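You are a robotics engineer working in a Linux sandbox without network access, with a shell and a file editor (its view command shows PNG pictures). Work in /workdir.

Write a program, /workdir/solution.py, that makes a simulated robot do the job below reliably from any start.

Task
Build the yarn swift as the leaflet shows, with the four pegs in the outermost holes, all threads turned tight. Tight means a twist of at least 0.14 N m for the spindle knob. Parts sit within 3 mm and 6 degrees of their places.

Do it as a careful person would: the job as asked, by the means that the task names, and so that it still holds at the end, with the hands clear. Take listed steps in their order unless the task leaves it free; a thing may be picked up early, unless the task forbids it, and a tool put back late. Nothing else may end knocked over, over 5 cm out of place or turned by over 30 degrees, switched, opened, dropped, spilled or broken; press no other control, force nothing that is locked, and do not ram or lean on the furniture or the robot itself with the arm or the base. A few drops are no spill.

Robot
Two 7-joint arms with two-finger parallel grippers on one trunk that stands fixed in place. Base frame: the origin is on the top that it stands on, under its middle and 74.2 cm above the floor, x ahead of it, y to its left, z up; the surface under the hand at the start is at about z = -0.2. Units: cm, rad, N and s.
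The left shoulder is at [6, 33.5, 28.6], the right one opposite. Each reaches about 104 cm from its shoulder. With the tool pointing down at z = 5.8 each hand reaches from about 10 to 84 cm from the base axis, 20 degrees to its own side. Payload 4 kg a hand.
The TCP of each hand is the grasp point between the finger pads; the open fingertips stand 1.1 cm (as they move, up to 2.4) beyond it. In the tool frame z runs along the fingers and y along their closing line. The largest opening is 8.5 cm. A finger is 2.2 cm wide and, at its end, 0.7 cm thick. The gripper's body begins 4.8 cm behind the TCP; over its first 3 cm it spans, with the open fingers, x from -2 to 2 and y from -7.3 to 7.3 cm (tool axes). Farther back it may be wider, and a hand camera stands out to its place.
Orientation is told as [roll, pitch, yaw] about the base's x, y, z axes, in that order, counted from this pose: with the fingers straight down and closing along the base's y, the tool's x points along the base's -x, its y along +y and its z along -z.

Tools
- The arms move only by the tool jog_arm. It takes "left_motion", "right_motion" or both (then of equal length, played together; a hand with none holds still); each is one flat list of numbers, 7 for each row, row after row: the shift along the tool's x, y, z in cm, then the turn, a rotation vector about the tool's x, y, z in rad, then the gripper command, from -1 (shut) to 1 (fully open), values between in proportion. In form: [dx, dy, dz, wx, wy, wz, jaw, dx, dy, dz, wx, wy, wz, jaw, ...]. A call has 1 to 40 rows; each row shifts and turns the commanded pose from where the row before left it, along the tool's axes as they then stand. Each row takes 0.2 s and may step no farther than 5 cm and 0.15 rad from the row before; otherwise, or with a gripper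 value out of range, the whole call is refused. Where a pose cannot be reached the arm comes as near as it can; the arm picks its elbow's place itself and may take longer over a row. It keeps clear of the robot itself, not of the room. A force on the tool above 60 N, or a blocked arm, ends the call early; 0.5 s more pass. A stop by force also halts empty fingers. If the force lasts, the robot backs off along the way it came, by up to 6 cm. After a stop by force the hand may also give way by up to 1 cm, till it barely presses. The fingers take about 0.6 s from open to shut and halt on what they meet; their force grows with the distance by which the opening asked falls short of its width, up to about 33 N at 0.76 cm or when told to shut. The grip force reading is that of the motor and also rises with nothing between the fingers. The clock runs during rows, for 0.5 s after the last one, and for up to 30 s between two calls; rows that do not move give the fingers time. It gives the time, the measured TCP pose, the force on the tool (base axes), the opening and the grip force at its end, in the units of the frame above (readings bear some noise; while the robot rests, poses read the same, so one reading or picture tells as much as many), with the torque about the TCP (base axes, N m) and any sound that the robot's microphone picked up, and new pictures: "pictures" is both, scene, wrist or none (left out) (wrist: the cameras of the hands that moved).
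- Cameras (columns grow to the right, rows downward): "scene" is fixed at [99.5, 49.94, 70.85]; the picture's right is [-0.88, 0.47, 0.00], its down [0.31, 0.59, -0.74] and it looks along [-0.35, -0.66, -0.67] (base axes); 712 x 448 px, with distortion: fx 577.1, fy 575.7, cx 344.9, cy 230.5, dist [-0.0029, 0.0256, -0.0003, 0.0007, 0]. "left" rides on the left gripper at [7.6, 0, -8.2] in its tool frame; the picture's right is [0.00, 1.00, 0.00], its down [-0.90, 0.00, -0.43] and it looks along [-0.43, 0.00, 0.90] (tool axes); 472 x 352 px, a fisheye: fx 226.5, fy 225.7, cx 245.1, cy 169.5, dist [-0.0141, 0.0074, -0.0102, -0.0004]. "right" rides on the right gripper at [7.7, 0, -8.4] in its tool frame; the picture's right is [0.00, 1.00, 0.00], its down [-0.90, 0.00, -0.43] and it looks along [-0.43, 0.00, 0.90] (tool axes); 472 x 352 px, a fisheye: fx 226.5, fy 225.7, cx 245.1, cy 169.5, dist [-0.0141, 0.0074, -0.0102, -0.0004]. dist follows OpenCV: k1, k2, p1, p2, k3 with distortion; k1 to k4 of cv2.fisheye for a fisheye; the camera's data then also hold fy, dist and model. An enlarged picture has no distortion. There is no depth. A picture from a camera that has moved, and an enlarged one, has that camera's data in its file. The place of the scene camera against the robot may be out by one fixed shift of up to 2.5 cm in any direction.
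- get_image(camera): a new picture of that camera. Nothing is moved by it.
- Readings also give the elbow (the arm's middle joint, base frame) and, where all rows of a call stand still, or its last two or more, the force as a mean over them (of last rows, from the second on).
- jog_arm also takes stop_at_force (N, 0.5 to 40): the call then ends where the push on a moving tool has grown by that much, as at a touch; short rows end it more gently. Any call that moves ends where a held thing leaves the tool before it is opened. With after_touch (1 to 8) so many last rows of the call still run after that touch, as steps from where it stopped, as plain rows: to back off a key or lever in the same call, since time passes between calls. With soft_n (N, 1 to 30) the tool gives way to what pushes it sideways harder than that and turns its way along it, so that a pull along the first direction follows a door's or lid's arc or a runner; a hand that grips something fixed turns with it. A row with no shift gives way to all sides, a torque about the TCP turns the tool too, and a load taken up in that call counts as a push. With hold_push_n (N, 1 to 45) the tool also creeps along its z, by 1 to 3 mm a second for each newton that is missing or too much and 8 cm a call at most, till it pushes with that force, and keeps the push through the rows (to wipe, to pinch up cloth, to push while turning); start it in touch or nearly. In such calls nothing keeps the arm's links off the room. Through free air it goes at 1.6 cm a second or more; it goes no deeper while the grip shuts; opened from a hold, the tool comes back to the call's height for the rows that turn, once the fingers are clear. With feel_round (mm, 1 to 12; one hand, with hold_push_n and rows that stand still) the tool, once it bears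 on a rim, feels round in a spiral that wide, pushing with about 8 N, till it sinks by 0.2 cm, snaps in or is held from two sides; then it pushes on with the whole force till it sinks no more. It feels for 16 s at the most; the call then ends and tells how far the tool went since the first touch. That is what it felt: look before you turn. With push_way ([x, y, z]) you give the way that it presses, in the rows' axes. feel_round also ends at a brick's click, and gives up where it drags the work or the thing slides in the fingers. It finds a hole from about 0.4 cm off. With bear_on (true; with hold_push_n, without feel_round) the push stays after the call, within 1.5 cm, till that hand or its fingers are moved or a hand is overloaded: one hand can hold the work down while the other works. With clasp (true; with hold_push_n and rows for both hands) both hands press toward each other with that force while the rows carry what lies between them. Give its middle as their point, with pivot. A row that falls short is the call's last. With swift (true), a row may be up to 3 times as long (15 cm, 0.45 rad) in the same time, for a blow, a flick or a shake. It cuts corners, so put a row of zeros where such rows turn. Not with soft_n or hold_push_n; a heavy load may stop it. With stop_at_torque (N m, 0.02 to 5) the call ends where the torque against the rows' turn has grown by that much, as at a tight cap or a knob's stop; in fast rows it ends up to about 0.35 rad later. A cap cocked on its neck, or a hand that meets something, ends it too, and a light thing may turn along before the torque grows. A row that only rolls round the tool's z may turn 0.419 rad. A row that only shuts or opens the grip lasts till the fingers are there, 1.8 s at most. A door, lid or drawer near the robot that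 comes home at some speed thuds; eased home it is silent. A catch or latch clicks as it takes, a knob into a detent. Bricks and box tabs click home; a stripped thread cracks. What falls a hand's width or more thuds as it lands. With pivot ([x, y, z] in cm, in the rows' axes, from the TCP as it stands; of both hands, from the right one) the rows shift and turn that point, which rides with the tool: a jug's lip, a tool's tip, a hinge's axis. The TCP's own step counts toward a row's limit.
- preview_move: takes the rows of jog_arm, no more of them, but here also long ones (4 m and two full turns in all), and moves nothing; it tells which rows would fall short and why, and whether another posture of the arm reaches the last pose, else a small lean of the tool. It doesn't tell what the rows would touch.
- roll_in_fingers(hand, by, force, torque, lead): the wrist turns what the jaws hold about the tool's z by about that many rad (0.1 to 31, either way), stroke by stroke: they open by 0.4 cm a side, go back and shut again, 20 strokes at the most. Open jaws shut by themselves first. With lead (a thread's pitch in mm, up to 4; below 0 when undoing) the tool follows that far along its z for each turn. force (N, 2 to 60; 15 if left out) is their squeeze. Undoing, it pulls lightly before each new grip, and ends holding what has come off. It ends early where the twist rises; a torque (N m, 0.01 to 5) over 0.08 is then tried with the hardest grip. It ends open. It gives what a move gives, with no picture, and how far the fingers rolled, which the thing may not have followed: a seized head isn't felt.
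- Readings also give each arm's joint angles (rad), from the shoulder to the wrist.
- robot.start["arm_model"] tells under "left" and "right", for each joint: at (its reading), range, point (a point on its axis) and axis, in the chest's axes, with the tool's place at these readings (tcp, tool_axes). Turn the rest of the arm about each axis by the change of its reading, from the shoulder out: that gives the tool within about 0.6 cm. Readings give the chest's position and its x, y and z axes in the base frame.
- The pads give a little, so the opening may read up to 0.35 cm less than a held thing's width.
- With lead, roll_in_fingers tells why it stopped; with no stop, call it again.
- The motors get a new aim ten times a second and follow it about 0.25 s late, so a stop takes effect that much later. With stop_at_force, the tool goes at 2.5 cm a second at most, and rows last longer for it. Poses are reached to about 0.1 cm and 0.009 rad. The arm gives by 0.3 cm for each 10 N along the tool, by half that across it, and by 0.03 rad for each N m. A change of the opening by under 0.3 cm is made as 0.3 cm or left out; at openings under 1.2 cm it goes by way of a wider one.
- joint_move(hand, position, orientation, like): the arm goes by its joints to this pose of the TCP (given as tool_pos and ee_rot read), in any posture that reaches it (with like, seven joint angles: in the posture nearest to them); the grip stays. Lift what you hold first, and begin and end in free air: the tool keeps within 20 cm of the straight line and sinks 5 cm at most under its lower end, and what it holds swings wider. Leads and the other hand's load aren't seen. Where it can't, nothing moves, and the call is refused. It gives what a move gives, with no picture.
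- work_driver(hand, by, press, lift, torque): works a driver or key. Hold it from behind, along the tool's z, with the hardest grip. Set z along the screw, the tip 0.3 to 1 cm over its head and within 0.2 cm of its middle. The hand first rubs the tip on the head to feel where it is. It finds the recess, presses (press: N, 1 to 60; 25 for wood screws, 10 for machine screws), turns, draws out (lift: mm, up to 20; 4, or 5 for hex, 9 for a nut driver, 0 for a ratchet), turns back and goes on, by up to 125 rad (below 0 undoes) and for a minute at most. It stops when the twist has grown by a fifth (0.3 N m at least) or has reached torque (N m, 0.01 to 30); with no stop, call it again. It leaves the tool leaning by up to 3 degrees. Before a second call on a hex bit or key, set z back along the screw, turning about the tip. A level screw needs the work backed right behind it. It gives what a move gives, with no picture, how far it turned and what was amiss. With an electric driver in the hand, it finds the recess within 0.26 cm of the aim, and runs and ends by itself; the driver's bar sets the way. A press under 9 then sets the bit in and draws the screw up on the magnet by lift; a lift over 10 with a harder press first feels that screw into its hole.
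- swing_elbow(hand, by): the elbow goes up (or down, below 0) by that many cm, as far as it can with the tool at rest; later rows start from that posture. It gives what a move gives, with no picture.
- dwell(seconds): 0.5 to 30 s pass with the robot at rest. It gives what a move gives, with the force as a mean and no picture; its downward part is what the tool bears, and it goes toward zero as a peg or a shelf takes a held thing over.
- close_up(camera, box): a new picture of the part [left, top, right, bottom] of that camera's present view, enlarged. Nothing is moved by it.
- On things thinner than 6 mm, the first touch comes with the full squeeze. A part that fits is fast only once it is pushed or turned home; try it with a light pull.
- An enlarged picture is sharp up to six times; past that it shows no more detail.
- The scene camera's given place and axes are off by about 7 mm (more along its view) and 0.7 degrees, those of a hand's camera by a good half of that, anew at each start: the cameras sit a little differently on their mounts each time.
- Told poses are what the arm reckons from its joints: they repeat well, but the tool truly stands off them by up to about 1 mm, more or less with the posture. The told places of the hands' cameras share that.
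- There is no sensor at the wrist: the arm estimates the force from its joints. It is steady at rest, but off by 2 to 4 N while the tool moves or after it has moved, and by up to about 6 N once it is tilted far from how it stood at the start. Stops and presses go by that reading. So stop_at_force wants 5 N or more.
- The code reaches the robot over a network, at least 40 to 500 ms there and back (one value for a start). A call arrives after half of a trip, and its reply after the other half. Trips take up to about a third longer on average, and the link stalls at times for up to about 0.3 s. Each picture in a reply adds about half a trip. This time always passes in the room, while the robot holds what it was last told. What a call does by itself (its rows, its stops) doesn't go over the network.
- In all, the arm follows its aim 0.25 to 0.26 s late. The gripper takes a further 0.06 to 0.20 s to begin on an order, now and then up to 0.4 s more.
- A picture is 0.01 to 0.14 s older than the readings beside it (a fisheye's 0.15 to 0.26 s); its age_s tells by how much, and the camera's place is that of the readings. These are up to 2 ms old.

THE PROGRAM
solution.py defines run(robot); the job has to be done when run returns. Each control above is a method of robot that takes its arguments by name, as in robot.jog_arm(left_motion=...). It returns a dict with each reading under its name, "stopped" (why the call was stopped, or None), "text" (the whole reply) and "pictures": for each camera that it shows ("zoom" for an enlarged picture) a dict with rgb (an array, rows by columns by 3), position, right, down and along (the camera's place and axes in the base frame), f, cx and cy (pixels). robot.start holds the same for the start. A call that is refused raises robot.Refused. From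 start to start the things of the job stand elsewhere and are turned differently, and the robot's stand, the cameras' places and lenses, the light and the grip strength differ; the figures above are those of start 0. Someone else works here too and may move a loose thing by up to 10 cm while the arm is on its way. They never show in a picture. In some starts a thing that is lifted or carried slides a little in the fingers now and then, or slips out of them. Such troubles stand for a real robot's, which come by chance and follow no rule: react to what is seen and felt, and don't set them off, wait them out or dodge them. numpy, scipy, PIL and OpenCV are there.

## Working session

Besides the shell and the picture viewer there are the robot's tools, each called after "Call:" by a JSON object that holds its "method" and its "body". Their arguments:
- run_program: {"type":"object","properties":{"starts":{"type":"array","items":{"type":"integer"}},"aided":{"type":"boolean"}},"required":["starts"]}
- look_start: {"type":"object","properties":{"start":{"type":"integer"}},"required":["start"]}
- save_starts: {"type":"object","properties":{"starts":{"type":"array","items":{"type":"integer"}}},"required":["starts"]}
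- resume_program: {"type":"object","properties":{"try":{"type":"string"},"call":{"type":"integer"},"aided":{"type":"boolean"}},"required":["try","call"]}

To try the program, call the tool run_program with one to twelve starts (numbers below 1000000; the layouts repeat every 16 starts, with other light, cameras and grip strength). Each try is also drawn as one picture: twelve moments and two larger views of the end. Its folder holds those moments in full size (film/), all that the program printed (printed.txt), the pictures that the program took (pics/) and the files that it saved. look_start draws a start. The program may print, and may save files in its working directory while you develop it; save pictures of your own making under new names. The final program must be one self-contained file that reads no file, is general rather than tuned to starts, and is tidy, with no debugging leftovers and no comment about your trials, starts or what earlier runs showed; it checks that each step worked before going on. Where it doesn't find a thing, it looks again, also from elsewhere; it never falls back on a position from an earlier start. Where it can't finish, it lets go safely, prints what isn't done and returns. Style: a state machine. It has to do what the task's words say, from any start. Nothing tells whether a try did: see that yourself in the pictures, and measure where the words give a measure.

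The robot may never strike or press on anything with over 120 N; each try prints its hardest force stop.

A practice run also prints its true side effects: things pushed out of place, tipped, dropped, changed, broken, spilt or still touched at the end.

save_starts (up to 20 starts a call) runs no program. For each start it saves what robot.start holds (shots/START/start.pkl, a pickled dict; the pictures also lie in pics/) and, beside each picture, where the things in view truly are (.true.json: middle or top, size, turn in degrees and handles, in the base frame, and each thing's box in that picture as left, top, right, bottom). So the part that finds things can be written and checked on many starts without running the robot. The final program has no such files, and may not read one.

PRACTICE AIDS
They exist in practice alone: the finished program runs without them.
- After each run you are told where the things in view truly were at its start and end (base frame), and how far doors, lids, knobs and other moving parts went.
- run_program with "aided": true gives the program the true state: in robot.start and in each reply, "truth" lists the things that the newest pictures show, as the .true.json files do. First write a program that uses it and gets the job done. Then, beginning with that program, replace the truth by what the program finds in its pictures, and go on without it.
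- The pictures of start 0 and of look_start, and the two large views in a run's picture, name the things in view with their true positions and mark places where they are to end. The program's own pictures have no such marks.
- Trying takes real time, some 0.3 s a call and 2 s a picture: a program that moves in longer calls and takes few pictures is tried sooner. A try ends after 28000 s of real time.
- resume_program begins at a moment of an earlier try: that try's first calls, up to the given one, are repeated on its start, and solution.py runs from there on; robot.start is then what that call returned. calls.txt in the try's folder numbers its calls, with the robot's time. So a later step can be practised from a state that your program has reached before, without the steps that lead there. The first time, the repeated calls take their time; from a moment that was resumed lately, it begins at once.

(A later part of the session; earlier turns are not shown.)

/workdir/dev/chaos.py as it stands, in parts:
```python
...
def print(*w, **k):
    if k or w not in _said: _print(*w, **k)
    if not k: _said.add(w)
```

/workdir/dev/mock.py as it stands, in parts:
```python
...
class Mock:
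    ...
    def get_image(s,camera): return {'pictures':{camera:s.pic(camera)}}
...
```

```bash
cd /workdir && cat src/f_bench.py && cat dev/resume.py && cat dev/ed.py && cat build.sh
```

```text
# ---------------------------------------------------------------- the bench

# The leaflet: height of each part's seat on the spindle (at scale 1) and its turn against the base.
STACK = {"cross foot": (0.0, np.pi / 2), "bush": (2.0, 0), "dark arm": (4.8, np.pi / 4),
         "pale arm": (4.8, 3 * np.pi / 4), "collar": (6.8, 0), "knob": (8.0, 0)}
PEGS = ("peg 1", "peg 2", "peg 3", "peg 4")
ARMS = ("dark arm", "pale arm")
ROOM = (4.0, 2.4, 1.2)
ROOM_TO_TURN_OVER = ROOM + (11.0,)


def kind_of(name):
    return "peg" if name in PEGS else name


class Relief:
    """Heights of all that is on the board.

    Slopes stand for the leaflet behind it and for things beyond its ends; `spare` sets them back.
    """

    CELL = 0.2
    CORNER = np.array([-80, -50])

    def __init__(self, board, bodies, spare=(0, 0)):
        self.frame, self.widened = inverse(board.pose), {}
        x, y = np.meshgrid(*[np.arange(low, -low, self.CELL, dtype=np.float32) for low in self.CORNER])
        behind = np.sign(self.frame[1, 3]) * y - board.shape.half[1] - 2.5 - spare[1]
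        beyond = np.abs(x) - board.shape.half[0] - 6 - spare[0]
        self.heights = np.float32(np.maximum(np.clip(2.3 * behind, 0, 29), np.clip(beyond, 0, 15)) - 0.9)
        skins = [apply(self.frame, solid.skin) for body in bodies for solid in body.solids()]
        for skin in sorted(skins, key=lambda points: points[:, 2].max()):
            cv2.fillConvexPoly(self.heights, cv2.convexHull(self.cells(skin)), skin[:, 2].max())

    def cells(self, points):
        cells = np.round((points[:, :2] - self.CORNER) / self.CELL).astype(np.int32)
        return np.clip(cells, 0, np.int32(self.heights.shape[::-1]) - 1)

    def lift(self, points, beside, above):
        """How far the points must rise to be that far beside or above everything."""
        if beside not in self.widened:
            size = 2 * round(beside / self.CELL) + 1
            self.widened[beside] = cv2.dilate(self.heights, cv2.getStructuringElement(cv2.MORPH_ELLIPSE, (size, size)))
        points = apply(self.frame, points)
        cols, rows = self.cells(points).T
        return np.max(self.widened[beside][rows, cols] + above - points[:, 2])


class Bench:
    """What is known of the board and the parts. `fitted` names those that are built in."""

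    def __init__(self, board, scale):
        self.board, self.scale, self.kit = board, scale, kit(scale)
        self.table = Body(Block(scale, 200, 200, -20, -1), board.pose)
        self.parts, self.fitted = {}, ["base"]

    @property
    def axis(self):
        return self.parts["base"].place

    @property
    def cross(self):
        """The fitted parts that turn round the spindle."""
        return [name for name in self.fitted if name in ARMS + PEGS]

    def without(self, *names):
        return [self.board] + [body for name, body in self.parts.items() if name not in names]

    def around(self, name):
        """What may hide or bear a part, and doesn't move with it."""
        return [self.table] + self.without(name, *(self.fitted if name in self.fitted else ()))

    def relief(self, name=None):
        """The relief, if need be without a part. Where that lies off the board, the table is clear."""
        if name not in self.parts:
            return Relief(self.board, self.without())
        frame = inverse(self.board.pose)
        x, y, _ = apply(frame, self.parts[name].middle)
        out = np.array([abs(x), y * np.sign(frame[1, 3])]) - self.board.shape.half[:2]
        return Relief(self.board, self.without(name), np.maximum(out + 2, 0))

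    def ground_under(self, points):
        """The points of the table, the felt or the rack that lie under these."""
        local = apply(inverse(self.board.pose), points)
        local[..., 2] = -self.scale
        for block in self.board.shape.bodies:
            over = np.all(np.abs(local - block.middle)[..., :2] < block.shape.half[:2], axis=-1)
            local[..., 2] = np.where(over, block.shape.top, local[..., 2])
        return apply(self.board.pose, local)

    def ground(self, name, middle, *half_size):
        """A grid of the points on which a part may rest."""
        seat = self.scale * STACK[name][0] if name in self.cross[:2] else 0
        return self.ground_under(grid(pose(middle, self.board.pose[:3, :3]), *half_size, 0.25)) + seat * Z

    def is_rack(self, name, body):
        """Whether what looks like a part is only the rack, which bears nothing but pegs."""
        return name not in PEGS and self.ground_under(body.middle)[2] > self.board.place[2] + 1

    def settled(self, body):
        """A part that seems nearly level is level, and one nearly on the ground is on it."""
        up = body.pose[:3, 2]
        if abs(up[2]) < 0.99:
            return body
        body = body.turned(swing(up, np.sign(up[2]) * Z))
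        sink = self.ground_under(body.middle)[2] - body.skin[:, 2].min()
        return body.at(shifted(body.pose, sink * (abs(sink) < 0.6) * Z))

    def joined(self, names):
        return Body(Group(*[self.parts[name] for name in names]), pose())

    def displace(self, names, motion):
        for name in names:
            self.parts[name] = self.parts[name].at(motion @ self.parts[name].pose)

    def with_turned(self, names, angle):
        bench = copy(self)
        bench.parts = dict(self.parts)
        bench.displace(names, turn_about(self.axis, angle * Z))
        return bench

    def turn_home(self):
        """The angle by which the cross has to turn to stand as in the leaflet."""
        return wrap(rotvec(self.as_in_leaflet("dark arm").pose @ inverse(self.parts["dark arm"].pose))[2], np.pi)

    def under_cross(self, name):
        cross = Relief(self.board, [self.parts[part] for part in self.cross], (99, 99))
        return cross.lift(self.parts[name].skin, 1.0, 0) > 2.5

    def way_into_open(self, name):
        """The direction away from what a part lies against, and out from between the feet or onto the felt."""
        body, ways = self.parts[name], compass(np.arange(16) * np.pi / 8)
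        relief = Relief(self.board, self.without(name, *self.cross), (99, 99))
        blocked = [sum(relief.lift(body.skin + far * way, 0, 0) > 0.5 for far in (0.5, 1, 1.5, 2, 3)) for way in ways]
        outward, inward = at_height(body.middle - self.axis, 0), at_height(self.board.place - body.middle, 0)
        between_feet = norm(outward) < self.kit["cross foot"].half[0]
        return unit((20 * unit(outward) if between_feet else unit(inward)) - blocked @ ways)

    def host(self, name, seat):
        """What a part's seat belongs to: an arm for a peg, else the swift as far as it is built."""
        if name in PEGS:
            return self.joined([min(ARMS, key=lambda arm: self.parts[arm].distance(seat[None, :3, 3])[0])])
        return self.joined([other for other in self.fitted if other != name])

    def rack_places(self):
        return [self.board.pose @ pose(self.scale * np.array([37.25, y, 2])) for y in (10.5, 3.5, -3.5, -10.5)]

    def seats(self, name):
        """The poses in which a part may be fitted; of the pegs' holes, the farthest from the rack first."""
        if name in PEGS:
            holes = [self.parts[arm].pose @ pose(self.scale * np.array([x, 0, 2])) for arm in ARMS for x in (18, -18)]
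            taken = [self.parts[peg].place for peg in PEGS if peg in self.fitted and peg != name]
            holes = [hole for hole in holes if all(norm(hole[:3, 3] - place) > 8 for place in taken)]
            return sorted(holes, key=lambda hole: hole[:3, 3] @ self.board.pose[:3, 0])
        if name == "pale arm":
            return [self.parts["dark arm"].pose @ pose(turn=np.pi / 2 * Z)]
        return [self.as_in_leaflet(name).pose]

    def as_in_leaflet(self, name):
        height, turn = STACK[name]
        return Body(self.kit[name], self.parts["base"].pose @ pose(self.scale * height * Z, turn * Z))

    def in_the_way(self, name):
        """Loose parts that lie where this one goes, or so near that they could not be gripped afterwards."""
        if not isinstance(self.kit[kind_of(name)], Bar):
            return []
        seated = self.as_in_leaflet(name)
        relief, room = Relief(self.board, [seated], (99, 99)), 3.4 + 0.7 * STACK[name][0]
        return [other for other in STACK if other != name and other not in self.fitted and
                max(relief.lift(self.parts[other].skin, 2.2, 0) * (name == "cross foot"),
                    relief.lift(self.parts[other].place[None], room, 0)) > 1]

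    def lay_bys(self, name):
        """Poses on free felt between the arms: first upright, then lying in various directions."""
        shape, board = self.kit[kind_of(name)], self.board
        spots = grid(board.pose, *(board.shape.half[:2] - (10, 3.5)), 1).reshape(-1, 3)
        spots = spots[np.argsort(norm(spots - (board.place[0] - 2, 0, 0)))]
        yaws = np.arange(0, 2 * np.pi, np.pi / 4) + bearing(board.pose[:3, 0])
        if isinstance(shape, Bar):
            attitudes = [(0, yaw) for yaw in yaws[:4]]
        else:
            attitudes = [(0, 0)] * (name not in PEGS) + [(np.pi / 2, yaw) for yaw in yaws]
        swift = [self.as_in_leaflet(bar) for bar in ("cross foot",) + ARMS * (name in ("collar", "knob"))]
        relief, later = self.relief(name), Relief(board, swift, (99, 99))

        def first_free(spots):
            for (roll, yaw), room in product(attitudes, ROOM_TO_TURN_OVER if name == "knob" else ROOM):
                body = resting(shape, pose(turn=yaw * Z)[:3, :3] @ pose(turn=roll * X)[:3, :3])
                skin = body.skin
                for spot in spots:
                    if relief.lift(skin + spot, room, 0) < 0.1 and later.lift(skin + spot, 2.2 * len(swift), 0) < 0.1:
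                        yield shifted(body.pose, spot)
                        break

        beyond_cross = spots[norm(spots - self.axis) > 23] if name == "pale arm" else ()
        return list(first_free(beyond_cross)) or list(first_free(spots))


# ---------------------------------------------------------------- planning

LEANS = (0.0, 0.15, 0.35, 0.55, 0.8, -0.3, -0.55, -0.8, 1.0, -1.0, 1.3, -1.3, 1.57, -1.57, 2.35, -2.35)
SIDESTEP = 4.0
BEST_LEAN = {"collar": 0.15, "knob": 0.0}


@dataclass
class Plan:
    """The tool poses at which to pick a part and to put it: in its final place, aside, or round the spindle."""
    cost: float
    arm: Arm
    pick: np.ndarray
    put: np.ndarray
    opening: float
    final: bool = False
    turning: tuple = ()


def grip_width(shape, across=Y):
    if isinstance(shape, Bar):
        return 2 * shape.half[np.argmax(np.abs(across))]
    return 2 * (shape.radius - shape.distance(np.array([shape.radius * X + shape.top / 2 * Z]))[0])


def pinches(name, shape, final):
    """Where a part may be taken, the best place first."""
    if isinstance(shape, Bar):
        return [shape.middle - offset * X for offset in (0.0, 3.9, 6.0, 9.0)[final:]]
    return [share * shape.top * Z for share in ((0.38, 0.5, 0.65) if name in PEGS else (0.5,))]


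@lru_cache(maxsize=None)
def grips(name, shape, final):
    """Tool poses in a part's frame, with their costs, in series from deep to shallow."""
    leans, shifts = ((0.0,), (0.0,)) if final and name == "knob" else (LEANS, (0.0, 0.5, -0.5))
    places, width, found = pinches(name, shape, final), grip_width(shape), []

    def spares_head(grip):
        """Pads or knuckles that pinch a peg's head can't hold its neck."""
        head = apply(inverse(grip), 0.885 * shape.top * Z)
        return abs(head[0]) > 1.75 and apply(grip, hand_skin(width)[0])[:, 2].max() < 0.8 * shape.top

    for lean, place, shift in product(leans, places, shifts):
        cost = 2 * abs(lean - BEST_LEAN.get(kind_of(name), 0.35)) + 0.4 * (norm(place - places[0]) + abs(shift))
        series = [(cost + 3 * (0.8 - depth) ** 2, tool_pose(place, 0, lean) @ pose((shift, 0, depth - fingertip(width))))
                  for depth in np.arange(0.8, -0.35, -0.1)]
        found.append([(cost, grip) for cost, grip in series if name not in PEGS or spares_head(grip)])
    return sorted(filter(None, found), key=lambda series: series[0][0])


def symmetries(name, shape):
    """The turns that leave a part as it was."""
    spins = [pose(turn=2 * np.pi * k * Z) for k in np.linspace(0, 1, 2 if isinstance(shape, Bar) else 24, False)]
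    if name in ("bush", "collar"):
        spins += [pose(shape.top * Z, np.pi * X) @ spin for spin in spins]
    return spins


def leeway(final):
    """The room to move that the arm needs round a pose: it looks at a final place from either side."""
    return SIDESTEP if final else 1.0


def crowding(relief, tool, width):
    """The cost of having the hand at a pose, and the opening that there is room for."""
    fingers, _ = hand_skin(width)
    if relief.lift(apply(tool, fingers), 0.2, 0.24) < 0:
        for cost, play, beside in ((0.0, 1.6, 1.0), (0.4, 1.6, 0.4), (1.5, 0.7, 0.2)):
            fingers, rest = (apply(tool, points) for points in hand_skin(width + play))
            if relief.lift(fingers, beside, 0.24) < 0 and relief.lift(rest, 1.2, 0.9) < 0:
                return cost, width + play
    return np.inf, None


def best_stance(arm, frames, grip, relief, width, leeway=0.0):
    """Of a part's like poses, the one that suits a grip best: cost, that pose's number, opening."""
    best = np.inf, None, None
    for number, frame in enumerate(frames):
        tool = frame @ grip
        if tool[2, 2] < -0.5:
            cost = arm.strain(tool, leeway) + 2 * abs(tool[2, 1]) + 0.5 * (1 + tool[2, 2])
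            if cost < best[0]:
                extra, opening = crowding(relief, tool, width)
                if cost + extra < best[0]:
                    best = cost + extra, number, opening
    return best


def cheapest(plans):
    return min((plan for plan in plans if plan and plan.cost < np.inf), key=lambda plan: plan.cost, default=None)


def plan_move(arms, relief, name, body, goals, final):
    """The best way to bring a part to one of the goals in one grip, or None."""
    turns, width, plans = symmetries(name, body.shape), grip_width(body.shape), []
    starts, ends = [body.pose @ turn for turn in turns], [goal @ turn for goal in goals for turn in turns]

    def attempt(arm, cost, grip):
        pick_cost, pick, opening = best_stance(arm, starts, grip, relief, width)
        put_cost, put, room = best_stance(arm, ends * (pick is not None), grip, relief, width, leeway(final))
        if put is None:
            return None
        return Plan(cost + pick_cost + put_cost, arm, starts[pick] @ grip, ends[put] @ grip, min(opening, room), final)

    for series, arm in product(grips(name, body.shape, final), arms):
        if any(plan.cost < series[0][0] for plan in plans):
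            break
        if attempt(arm, *series[-1]):
            plans.append(next(filter(None, (attempt(arm, *grip) for grip in series))))
    return cheapest(plans)


def overturned(body):
    """Whether it is a bar on its side or back."""
    return isinstance(body.shape, Bar) and tilt(body.pose) > 0.9


def second_grip(shape):
    """The tool pose, in a bar's frame, at which one hand takes it from the other."""
    return tool_pose(shape.middle - 5 * X + (fingertip(grip_width(shape)) - 0.6) * Z, 0)


def plan_hand_over(arms, relief, name, body, goals):
    """A plan to hold an overturned bar out, with its top towards a hand that can take it to one of the goals."""
    shape, hand, plans = body.shape, np.vstack(hand_skin(WIDE_OPEN)), []
    starts, second = [body.pose @ turn for turn in symmetries(name, shape)], second_grip(shape)
    ends = [goal @ turn for goal in goals for turn in symmetries(name, shape)]
    onward = {arm: min(9, best_stance(arm, ends, second, relief, grip_width(shape), SIDESTEP)[0]) for arm in arms}
    for (giver, taker), angle, lean, depth in product((arms, arms[::-1]), (np.pi / 2, np.pi), LEANS[:6], (0.6, 0.2, -0.2)):
        roll = -giver.sign * angle * X
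        grip = turn_about(shape.middle, roll) @ tool_pose(shape.middle + 5 * X, 0, lean)
        width = grip_width(shape, grip[:3, 1])
        grip = grip @ pose((depth - fingertip(width)) * Z)
        cost, pick, opening = best_stance(giver, starts, grip, relief, width)
        other_hand = apply(inverse(grip) @ second, hand)
        if pick is None or any(box_distance(other_hand, *box).min() < 2 for box in hand_boxes(WIDE_OPEN)):
            continue
        hull = np.vstack([shape.skin, apply(grip, hand), apply(second, hand)])
        for ahead in (45, 50, 55, 60):
            held = pose(ahead * X, -roll / 2)
            held = shifted(held, max(22, relief.lift(apply(held, hull), 4.0, 4.0)) * Z)
            effort = giver.strain(held @ grip, 4.0) + taker.strain(held @ second, 4.0) + onward[taker] + held[2, 3] / 5
            plans.append(Plan(cost + abs(lean) - depth + effort, giver, starts[pick] @ grip, held @ grip, opening))
    return cheapest(plans)


def plan_for(arms, bench, name, due):
    """A plan to fit a part or, where it isn't due or one grip won't do, to lay it down better. Else None."""
    if bench.under_cross(name):
        return None
    body, relief = bench.parts[name], bench.relief(name)
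    seats = bench.seats(name)[:1] if due else [bench.as_in_leaflet(name).pose]
    if overturned(body):
        return plan_hand_over(arms, relief, name, body, seats * due + bench.lay_bys(name))

    def plan(start, goals, final=False):
        return plan_move(arms, relief, name, body.at(start), goals, final)

    def by_lay_by(turns):
        lay_bys, options = bench.lay_bys(name), []
        upright = [lay_by for lay_by in lay_bys if tilt(lay_by) < 0.1]
        for lay_by in lay_bys:
            if options and tilt(lay_by) > 0.1 and upright:
                break
            onward = plan(lay_by, seats, True) or tilt(lay_by) > 0.1 and plan(lay_by, upright)
            for turn in turns if onward else ():
                found = plan(body.turned(turn).pose, [shifted(lay_by, norm(turn) * body.shape.half[1] * Z)])
                if found:
                    found.cost += onward.cost + 3 * norm(turn) ** 0.3
                    options.append(found)
        return cheapest(options)

    # A part at the end of the arms' reach is gripped as if it leaned less away from them, or even
    # towards them; it settles when let go.
    up, slanting = body.pose[:3, 2], 0.1 < tilt(body.pose) < 0.7
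    straighter = [share * swing(up, Z) for share in ((0, 0.5, 0.75, 1.0) if slanting else (0,))]
    nearer = [swing(up, unit(Z - lean * X)) for lean in (0.06, 0.12, 0.2, 0.3) if tilt(body.pose) + lean < 0.48]
    return due and plan(body.pose, seats, True) or by_lay_by(straighter) or nearer and by_lay_by(nearer) or None


def plan_turn(arms, bench, names, angle):
    """A plan to turn the cross or the whole swift by one of its bars, if that is worth it and nothing is in the way."""
    if not names or abs(angle) < 0.06:
        return None
    turns = [turn_about(bench.axis, share * angle * Z) for share in np.linspace(0, 1, 31)]
    skin, loose, plans = bench.joined(names).skin, bench.without(*bench.fitted), []
    off_felt = skin[skin[:, 2] > bench.axis[2] + 0.7]
    room = [distance_to(loose, apply(turn, off_felt)).min() for turn in turns]
    if min(room) < min(room[0], 0.4):
        return None
    for name in names[:2]:
        bar, before, after = bench.parts[name].solids()[0], bench.relief(name), bench.with_turned(names, angle).relief(name)
        width, (radius, leans) = grip_width(bar.shape), (9, (0,)) if name in ARMS else (10.5, (0.55, -0.55, 0.8, -0.8))
        for arm, offset, heading, lean in product(arms, (radius, -radius), (0, np.pi), leans):
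            pick = bar.pose @ tool_pose(bar.shape.middle + offset * X, heading, lean)
            pick = pick @ pose((0.5 - 0.9 * abs(lean) - fingertip(width)) * Z)
            (pick_cost, opening), (put_cost, _) = crowding(before, pick, width), crowding(after, turns[-1] @ pick, width)
            strain = sum(arm.strain(turn @ pick, leeway(False)) for turn in turns[::15])
            plans.append(Plan(pick_cost + put_cost + strain, arm, pick, turns[-1] @ pick, opening, turning=tuple(names)))
    return cheapest(plans)


def plan_drag(arms, bench, name):
    """A plan to roll or draw a part a little into the open, with the shut fingers on top of it."""
    body, relief, way, plans = bench.parts[name], bench.relief(name), bench.way_into_open(name), []
    edges = body.edges(body.middle + 30 * Z)[:, :3]
    to_end = body.shape.half.max() * body.pose[:3, np.argmax(body.shape.half)]
    for arm, end, angle in product(arms, (0, 1, -1), np.arange(8) * np.pi / 4):
        top = edges[np.argmax(edges[:, 2] - 0.05 * norm(edges - body.middle - end * to_end))]
        place = top + 0.5 * unit(at_height(body.middle - top, 0)) + (fingertip(0) + 0.5) * Z
        pick = tool_pose(place, bearing(way) + angle)
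        put = shifted(pick, 2 * way)
        cost = sum(arm.strain(tool) + crowding(relief, tool, 0)[0] for tool in (pick, put))
        plans.append(Plan(cost + abs(end) + 4 * abs(np.sin(angle)), arm, pick, put, 0))
    return cheapest(plans)




import pickle
def restored(robot, run, i):
    """the job as it was at call i of a logged run, on a live robot"""
    d = '/workdir/runs/' + run
    start, log = pickle.load(open(d + '/log.pkl', 'rb')); S = pickle.load(open(d + '/snap.pkl', 'rb')); del log
    s = S[max(k for k in S if k <= i)][1]; now = robot.start; robot.start = start; j = Job(robot)
    b = j.bench = j.crew.bench = Bench(Body(kit(s['scale'])['board'], s['board']), s['scale'])
    b.parts = {n: Body(b.kit[kind_of(n)], p) for n, p in s['parts'].items()}; b.fitted = list(s['fitted']); A = {a.side: a for a in j.crew.arms}
    for h in A:
        vars(A[h]).update(s['arms'][h])
        if h + '_tool_pos' in now: A[h].read(now); A[h].aim = A[h].tool
    j.crew.active = A[s['active']]; j.name, j.goal, j.drift = s['name'], s['goal'], s['drift']
    if s['plan']: j.plan = Plan(**dict(s['plan'], arm=A[s['plan']['arm']]))
    if s['load'] is not None: j.arm.load = Body(b.kit[kind_of(j.name)], s['load'])
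    return j
def go_on(j, state):
    j.survey = getattr(j, state); j.run()
def edit(p,*pairs):
    s=open(p).read()
    for a,b in pairs:
        assert s.count(a)==1,(p,a,s.count(a)); s=s.replace(a,b)
    open(p,'w').write(s)
def between(p,a,b,new):
    s=open(p).read(); i=s.index(a); j=s.index(b,i) if b else len(s); open(p,'w').write(s[:i]+new+s[j:])
#!/bin/bash
# build.sh            final file
# build.sh dev [x.py] with logging (and an experiment that replaces run)
cd /workdir
cat src/*.py > solution.py
if [ "$1" = dev ]; then shift; cat "$@" dev/tail.py >> solution.py; else sed -i '/# dev$/d' solution.py; fi
python3 -m py_compile solution.py && wc -l solution.py
```

```bash
cd /workdir && grep -n "def colour_match" -B22 -A28 src/d*.py | cut -d- -f2- | cut -c1-150 | head -120; ls runs | tail -30; ls runs/062_start535/film runs/062_start535/pics | head -60
```

```text
81-def resting(shape, turn):
82-    """A body, so turned, that rests on z = 0 with its middle over the origin."""
83-    frame = pose(turn=turn)
84-    return Body(shape, shifted(frame, -at_height(apply(frame, shape.middle), apply(frame, shape.skin)[:, 2].min())))
85-
86-
87-def overlaps(body, others):
88-    return np.mean(distance_to(others, body.core) < -0.25) > 0.1
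89-
90-
91-# Lower and upper bounds of colours, as View.colour_at tells them.
92-RED_WOOD = (80, 0.14, 0.0), (215, 0.8, 0.8)
93-DARK_WOOD = (25, 0.0, -0.05), (160, 0.45, 0.42)
94-PALE_WOOD = (175, -0.08, 0.05), (270, 0.28, 0.6)
95-PEG_WOOD = (45, 0.2, 0.08), (180, 0.8, 0.9)
96-NYLON = (175, -0.16, -0.12), (270, 0.16, 0.3)
97-BRASS = (70, -0.1, 0.48), (270, 0.35, 1.3)
98-GLEAM = (200, -0.12, -0.05), (270, 0.14, 0.5)
99-COLOURS = {"base": [RED_WOOD], "cross foot": [RED_WOOD], "dark arm": [DARK_WOOD], "bush": [DARK_WOOD],
100-           "pale arm": [PALE_WOOD], "collar": [NYLON], "knob": [BRASS, GLEAM], "peg": [PEG_WOOD]}
101-
102-
src/d3_find.py:103:def colour_match(kind, body, views, others=()):
104-    """From 0.4 to 1, by how well what can be seen of the body has the colour of its kind."""
105-    matches, (lows, highs) = [], np.swapaxes(COLOURS[kind], 0, 1)
106-    for view in views:
107-        shown = view.shows(body.core)[1] & unhidden(body.core, view, others)
108-        if shown.any():
109-            colour = view.colour_at(body.core[shown])
110-            nearest = np.clip(colour, lows + np.minimum(view.cast, 0), highs + np.maximum(view.cast, 0))
111-            matches.append(np.exp(-norm((colour - nearest) / (35, 0.08, 0.08)).min() ** 2))
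112-    return 0.4 + 0.6 * np.mean(matches or 0)
113-
114-
115-def measure(kind, body, views, others, doubts):
116-    """Fit a part, trusting the last result more each round.
117-
118-    It has less support if its colour is wrong, if it has no room, or if it is mostly hidden.
119-    """
120-    half = body.shape.half
121-    turn = np.array([0.6, 0.6, 0 if isinstance(body.shape, Turned) else 0.8]) / np.sqrt(half @ half - half ** 2)
122-    for doubt in doubts:
123-        body = fit(body, views, doubt, doubt * turn, others)
124-    in_sight = max(np.mean(unhidden(body.core, view, others)) for view in views)
125-    body.support *= colour_match(kind, body, views, others) * (0.5 if overlaps(body, others) else 1) * min(1, in_sight / 0.6)
126-    return body
127-
128-
129-def cross_checked(body, views, others):
130-    """The edges of other things may look like a part from one side, so each view has to bear it out."""
131-    for view in views:
058_start512
058_start513
058_start514
059_start509
059_start514
060_start81
061_start515
061_start516
061_start517
061_start518
061_start519
061_start520
061_start521
061_start522
061_start524
061_start525
061_start526
061_start527
062_start523
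062_start528
062_start529
062_start530
062_start535
062_start536
062_start537
062_start540
062_start541
062_start544
062_start545
062_start546
runs/062_start535/film:
00_0s.png
01_40s.png
02_79s.png
03_163s.png
04_229s.png
05_290s.png
06_405s.png
07_508s.png
08_709s.png
09_984s.png
10_1091s.png
11_1232s.png

runs/062_start535/pics:
000_left.json
000_left.png
000_right.json
000_right.png
000_scene.json
000_scene.png
003_left.json
003_left.png
006_right.json
006_right.png
010_left.json
010_left.png
013_left.json
013_left.png
015_left.json
015_left.png
018_left.json
018_left.png
020_left.json
020_left.png
024_right.json
024_right.png
027_right.json
027_right.png
029_right.json
029_right.png
032_right.json
032_right.png
034_right.json
034_right.png
037_right.json
037_right.png
039_right.json
039_right.png
042_right.json
042_right.png
045_zoom.json
045_zoom.png
047_zoom.json
047_zoom.png
050_zoom.json
050_zoom.png
052_zoom.json
052_zoom.png
055_zoom.json
```

```bash
cd /workdir && for d in runs/*/; do if [ -f $d/notes.txt ]; then t=$(grep "^torque" $d/notes.txt | awk '{printf "%s ", $2}'); if [ -n "$t" ]; then echo "$(basename $d): $t"; fi; fi; done | tail -60 | cut -c1-150
```

```text
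024_start4: 0.05 0.05 0.04 0.02 0.0 0.03 0.04 -0.03 0.02 0.0 0.0 0.19 0.21 
024_start42: 0.03 -0.13 0.06 0.05 0.04 0.04 0.0 0.1 0.06 -0.04 0.09 0.35 
024_start47: -0.05 0.05 0.01 0.02 0.01 0.03 0.0 0.06 0.01 0.01 0.36 
024_start5: 0.04 0.04 0.06 -0.04 0.01 -0.01 0.03 0.0 0.14 0.41 
024_start6: 0.03 -0.02 0.04 0.04 0.03 0.0 0.02 0.05 0.02 0.13 0.27 
026_start48: 0.03 -0.06 0.03 -0.01 0.02 0.03 0.04 0.45 0.37 
026_start49: 0.03 0.04 0.04 -0.01 0.03 0.07 -0.04 0.21 0.18 0.4 
026_start51: 0.05 0.08 0.05 0.03 0.05 0.03 0.04 0.02 0.37 0.37 
026_start55: 0.01 -0.11 0.0 0.05 0.02 0.0 0.02 0.07 0.03 0.04 0.37 0.42 
026_start60: 0.0 0.09 0.16 0.02 0.05 0.02 0.07 0.02 0.36 0.15 0.01 0.34 0.42 
026_start61: 0.04 0.0 0.02 0.02 0.02 -0.01 0.04 0.02 0.02 0.04 0.42 0.33 
030_start57: 0.03 -0.04 0.03 -0.03 0.02 0.06 0.03 0.04 0.03 0.0 0.03 0.12 0.2 0.09 0.4 0.28 
034_start55: 0.3 0.12 0.13 0.3 
035_start62: 0.02 0.03 0.04 0.02 0.02 0.01 0.02 0.02 0.04 0.03 0.02 0.2 0.36 
035_start63: 0.05 0.06 0.04 0.04 -0.02 0.03 0.05 -0.02 0.01 -0.03 0.01 0.15 0.47 
035_start64: 0.03 -0.06 0.02 0.03 0.02 0.07 0.01 0.01 0.15 0.01 0.37 0.37 
035_start65: 0.02 0.03 0.02 -0.04 0.04 0.0 0.03 0.17 0.09 0.17 0.15 -0.01 0.29 0.44 
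035_start66: 0.03 0.02 0.01 0.04 0.03 0.02 0.01 0.05 0.04 0.03 0.26 0.2 0.32 
035_start67: 0.02 0.02 0.04 0.03 0.03 0.03 0.04 0.03 0.04 0.05 0.14 0.13 0.35 
035_start68: 0.04 0.04 0.02 0.06 0.01 0.07 0.04 0.05 0.03 0.02 0.02 0.02 0.12 0.42 -0.02 0.17 0.34 
035_start69: 0.05 -0.06 0.03 -0.02 0.02 0.04 0.03 0.02 0.05 0.01 0.03 0.02 -0.1 0.03 0.04 0.14 0.03 -0.02 0.47 0.44 
035_start70: 0.02 0.0 0.03 0.07 0.0 0.01 0.03 0.06 -0.02 0.4 -0.06 0.19 0.35 
035_start71: -0.03 0.0 0.02 0.01 0.02 0.04 0.03 0.0 0.0 0.01 0.0 0.02 0.26 -0.01 0.35 0.14 0.08 0.13 0.29 
035_start72: -0.01 0.05 0.04 0.03 0.03 0.01 0.06 0.02 0.03 0.13 0.14 0.15 0.23 
035_start74: 0.07 0.02 0.03 -0.01 0.02 0.06 0.03 0.01 0.02 0.01 0.02 0.05 0.03 0.02 0.03 0.19 0.14 0.01 0.43 -0.02 0.05 0.44 -0.04 0.44 0.04 0.43 0.07
036_start105: 0.04 -0.01 0.09 0.02 0.0 0.0 0.01 0.02 0.03 0.01 0.16 0.0 0.42 0.35 
036_start75: 0.02 0.02 0.02 0.01 0.0 0.02 0.1 0.02 0.01 0.05 0.01 0.02 0.02 -0.01 0.33 0.39 
036_start76: 0.03 0.05 0.02 0.06 0.05 0.02 -0.01 0.03 0.18 0.4 
036_start77: 0.0 0.03 0.02 0.02 0.03 0.05 0.02 -0.01 0.04 0.02 0.17 0.36 
036_start80: 0.01 0.01 0.02 0.04 0.01 0.03 0.03 0.03 0.03 0.04 0.02 0.19 0.14 0.37 
036_start81: 0.03 0.03 0.01 0.06 0.01 0.06 0.02 0.34 0.39 
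036_start87: 0.02 -0.06 -0.01 0.04 0.04 0.02 0.01 0.06 0.01 -0.01 0.06 0.14 0.24 
036_start88: 0.03 -0.03 0.05 0.01 0.02 0.04 0.04 -0.01 0.03 0.05 0.0 0.0 0.05 0.0 0.02 0.01 0.38 0.38 
036_start90: 0.03 -0.01 0.0 0.03 0.02 0.0 0.01 0.03 0.02 0.25 0.36 
036_start93: 0.04 0.04 -0.08 0.04 -0.03 0.02 0.02 0.02 0.02 0.01 0.02 0.02 0.02 0.04 0.18 0.39 
043_start200: 0.02 0.05 0.04 -0.09 0.05 -0.01 0.03 0.01 0.01 0.04 0.2 0.27 
043_start203: 0.01 0.02 0.02 0.02 0.02 0.02 0.03 0.02 0.02 0.18 0.23 
043_start204: 0.03 0.09 0.08 0.04 -0.01 0.05 0.01 0.02 0.18 0.31 
043_start206: 0.03 0.03 0.02 0.01 0.02 0.04 0.02 0.03 0.01 0.0 0.04 0.0 0.12 0.17 0.31 
043_start900004: 0.04 0.0 0.0 -0.02 0.03 0.04 0.06 0.0 0.18 0.4 
047_start206: 0.03 0.04 0.01 0.01 -0.01 0.03 0.0 0.05 0.01 0.03 0.04 0.2 0.4 
048_start66: 0.04 0.04 0.02 -0.03 0.03 0.04 0.01 0.05 0.02 0.02 0.03 0.03 0.06 0.01 0.28 0.42 
048_start67: 0.0 0.04 0.05 0.0 0.03 0.04 0.03 0.07 0.05 0.01 0.31 0.43 
048_start69: 0.0 0.02 -0.03 0.03 0.06 0.06 0.08 -0.01 0.0 0.02 0.11 0.01 -0.12 0.04 0.23 0.46 
048_start75: -0.03 0.0 0.02 0.04 0.01 0.04 0.03 0.0 0.04 0.01 0.16 0.19 0.46 
053_start402: 0.02 0.0 0.02 0.02 0.01 0.04 0.02 0.02 0.03 0.08 0.0 0.01 0.01 0.02 0.03 0.04 0.03 0.07 0.4 0.38 
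054_start321: 0.04 0.04 0.02 -0.01 0.02 -0.1 -0.01 0.03 0.0 0.03 0.1 -0.01 0.18 0.22 0.33 
054_start402: 0.04 0.04 0.02 0.01 0.01 0.01 0.02 0.01 0.02 0.01 0.01 0.05 0.17 0.35 
054_start407: 0.01 0.03 0.04 0.02 0.0 0.04 0.02 0.02 0.01 0.03 0.03 0.01 0.03 0.16 0.22 0.33 
054_start408: 0.05 0.02 0.02 0.04 0.03 0.03 0.04 0.01 0.01 -0.01 0.02 0.19 0.25 
054_start409: 0.02 0.02 0.02 0.03 0.01 -0.03 0.03 0.02 0.02 0.02 0.01 0.02 0.02 0.02 0.05 0.0 0.45 0.4 
054_start410: 0.1 0.01 -0.15 0.1 -0.01 -0.03 0.11 0.19 0.06 0.07 -0.03 0.08 -0.03 0.31 0.43 
055_start409: 0.03 0.12 0.03 0.03 0.02 -0.06 0.02 0.02 0.02 -0.05 0.07 0.05 0.39 0.44 
055_start410: 0.05 -0.07 0.0 -0.02 -0.03 -0.01 0.09 0.03 0.12 -0.14 0.16 0.44 
055_start411: 0.01 0.07 -0.01 0.04 0.04 -0.01 0.02 0.0 0.01 0.4 0.25 
055_start418: 0.0 0.01 0.03 0.03 0.0 0.0 0.03 -0.01 0.08 0.22 0.33 
055_start420: 0.02 0.02 0.04 0.03 0.01 0.02 0.03 0.02 0.03 0.03 0.03 0.31 0.43 
055_start421: 0.02 -0.03 -0.04 0.05 -0.01 0.01 0.02 0.0 0.21 0.28 
059_start509: 0.04 -0.19 0.04 -0.01 -0.11 0.0 0.02 0.13 -0.23 0.07 0.05 0.09 0.02 0.01 0.29 0.33 
059_start514: 0.03 -0.01 0.05 0.08 0.05 0.01 -0.02 -0.04 0.01 -0.03 0.1 0.18 0.23 
```

```bash
cd /workdir && cat > solution.py <<'EOF'
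def run(robot):
    print(robot.start["text"][:1500])
    r = robot.get_image(camera="scene")
    for t in r["truth"] if isinstance(r["truth"], list) else r["truth"].items():
        s = str(t)
        if any(k in s for k in ("base", "foot", "arm", "knob")): print(s[:230])
EOF
```

```text
(no output)
```

Call:
{"method": "resume_program", "body": {"try": "062_start535", "call": 391, "aided": true}}

```text
start 535: the program ran to its end; ended at 906 s after 1 calls; force stops 0; side effects: wj swift knob is still touched; picture: runs/063_start535/film.png
truly, at the start (base frame, cm): cross foot middle [75.1, -31.2, 1.4], turned -94.0 degrees; spacer bush middle [63.4, -13.3, 2.0], turned 15.0 degrees; dark swift arm middle [54.2, -26.5, 1.6], turned 95.0 degrees; pale swift arm middle [48.4, -32.0, 1.6], turned 91.0 degrees; nylon collar middle [65.9, -29.3, 1.1], turned 144.0 degrees; yarn peg middle [63.7, 27.9, 6.2], turned 95.0 degrees; yarn peg middle [57.2, 27.3, 6.2], turned 95.0 degrees; yarn peg middle [50.7, 26.8, 6.2], turned 95.0 degrees; yarn peg middle [44.1, 26.2, 6.2], turned 95.0 degrees; spindle knob middle [62.3, -8.2, 1.7], turned 2.0 degrees; yarn swift leaflet middle [26.5, -22.2, 13.4], turned 93.0 degrees; yarn swift project board middle [56.8, -7.5, 1.1], turned 95.0 degrees; swift base middle [55.7, 6.4, 4.9], turned 95.0 degrees
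truly, at the end (base frame, cm): cross foot middle [55.8, 6.5, 1.6], turned 141.0 degrees; spacer bush middle [55.8, 6.5, 3.8], turned -59.0 degrees; dark swift arm middle [55.8, 6.5, 6.1], turned -82.0 degrees; pale swift arm middle [55.8, 6.5, 6.0], turned 8.0 degrees; nylon collar middle [55.8, 6.5, 7.4], turned 127.0 degrees; yarn peg middle [63.8, 28.0, 6.2], turned 95.0 degrees; yarn peg middle [57.3, 27.4, 6.2], turned 95.0 degrees; yarn peg middle [50.8, 26.9, 6.2], turned 95.0 degrees; yarn peg middle [44.2, 26.3, 6.2], turned 95.0 degrees; spindle knob middle [55.8, 6.5, 9.1], turned -142.0 degrees; swift base middle [55.8, 6.5, 4.9], turned 51.0 degrees; yarn swift project board middle [56.9, -7.4, 1.1], turned 95.0 degrees; duster middle [34.5, 46.7, 1.2], its own corners [[40.5, 45.2, 0.9], [39.2, 53.3, -0.2], [27.1, 39.5, -0.2], [32.9, 32.8, 0.0]], 32% lying open; yarn swift leaflet middle [26.5, -22.2, 13.4], turned 93.0 degrees
rot: [0.004, -0.002, 2.541]
left_force: [1.0, 0.6, 0.8]
left_moment: [-0.06, -0.02, 0.04]
left_finger_gap: 8.5
left_grip_force: 0.0
left_joint angles: [-0.122, 0.3, 0.401, 1.36, -0.117, 1.51, 1.117]
left_elbow: [18.49, 35.11, 68.7]
right_tool_pos: [55.95, 6.46, 10.33]
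right_ee_rot: [-0.002, 0.005, -2.763]
right_force: [-1.6, 1.1, 0.4]
right_moment: [-0.08, -0.05, -0.06]
right_finger_gap: 3.08
right_grip_force: 35.5
right_joint angles: [0.668, 0.953, 0.003, 0.998, -0.003, 1.185, -0.286]
right_elbow: [33.31, -12.19, 53.0]
right joints allow a turn about the tool's z of: [3.142, -3.84]
chest position: [-0.0, 0.0, 28.59]
chest axes: [[1.0, 0.0, 0.0], [0.0, 1.0, 0.0], [0.0, 0.0, 1.0]]
stopped in row 23 (right hand): the torque grew by the amount asked; the commanded pose is now the measured one
{'name': 'cross foot', 'centre': [55.8, 6.5, 1.6], 'size': [24.3, 3.4, 1.9], 'yaw': 141.0, 'tilt': 0, 'foot_top_z': [0.6, 2.5]}
{'name': 'spacer bush', 'centre': [55.8, 6.5, 3.8], 'size': [3.0, 2.8, 2.6], 'yaw': -59.0, 'tilt': 0, 'foot_top_z': [2.5, 5.1]}
{'name': 'dark swift arm', 'centre': [55.8, 6.5, 6.1], 'size': [37.3, 3.4, 1.9], 'yaw': -82.0, 'tilt': 0, 'foot_top_z': [5.1, 7.0]}
{'name': 'pale swift arm', 'centre': [55.8, 6.5, 6.0], 'size': [37.3, 3.4, 1.9], 'yaw': 8.0, 'tilt': 0, 'foot_top_z': [5.1, 7.0]}
{'name': 'nylon collar', 'centre': [55.8, 6.5, 7.4], 'size': [2.8, 2.7, 0.9], 'yaw': 127.0, 'tilt': 0, 'foot_top_z': [7.0, 7.9]}
{'name': 'yarn peg', 'centre': [63.8, 28.0, 6.2], 'size': [2.1, 2.1, 10.4], 'yaw': 95.0, 'tilt': 0, 'foot_top_z': [1.0, 11.5]}
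{'name': 'yarn peg', 'centre': [57.3, 27.4, 6.2], 'size': [2.1, 2.1, 10.4], 'yaw': 95.0, 'tilt': 0, 'foot_top_z': [1.0, 11.5]}
{'name': 'yarn peg', 'centre': [50.8, 26.9, 6.2], 'size': [2.1, 2.1, 10.4], 'yaw': 95.0, 'tilt': 0, 'foot_top_z': [1.0, 11.5]}
{'name': 'yarn peg', 'centre': [44.2, 26.3, 6.2], 'size': [2.1, 2.1, 10.4], 'yaw': 95.0, 'tilt': 0, 'foot_top_z': [1.0, 11.5]}
{'name': 'spindle knob', 'centre': [55.8, 6.5, 9.1], 'size': [3.2, 3.2, 2.1], 'yaw': -142.0, 'tilt': 0, 'foot_top_z': [8.1, 10.1]}
{'name': 'swift base', 'centre': [55.8, 6.5, 4.9], 'size': [24.3, 3.4, 8.6], 'yaw': 51.0, 'tilt': 0, 'foot_top_z': [0.6, 9.2]}
{'name': 'yarn swift project board', 'centre': [56.9, -7.4, 1.1], 'size': [76.5, 30.8, 2.8], 'yaw': 95.0, 'tilt': 0, 'foot_top_z': [-0.3, 2.5]}
{'name': 'yarn swift leaflet', 'centre': [26.5, -22.2, 13.4], 'size': [43.4, 19.9, 27.4], 'yaw': 93.0, 'tilt': 0, 'foot_top_z': [-0.3, 27.2]}
```

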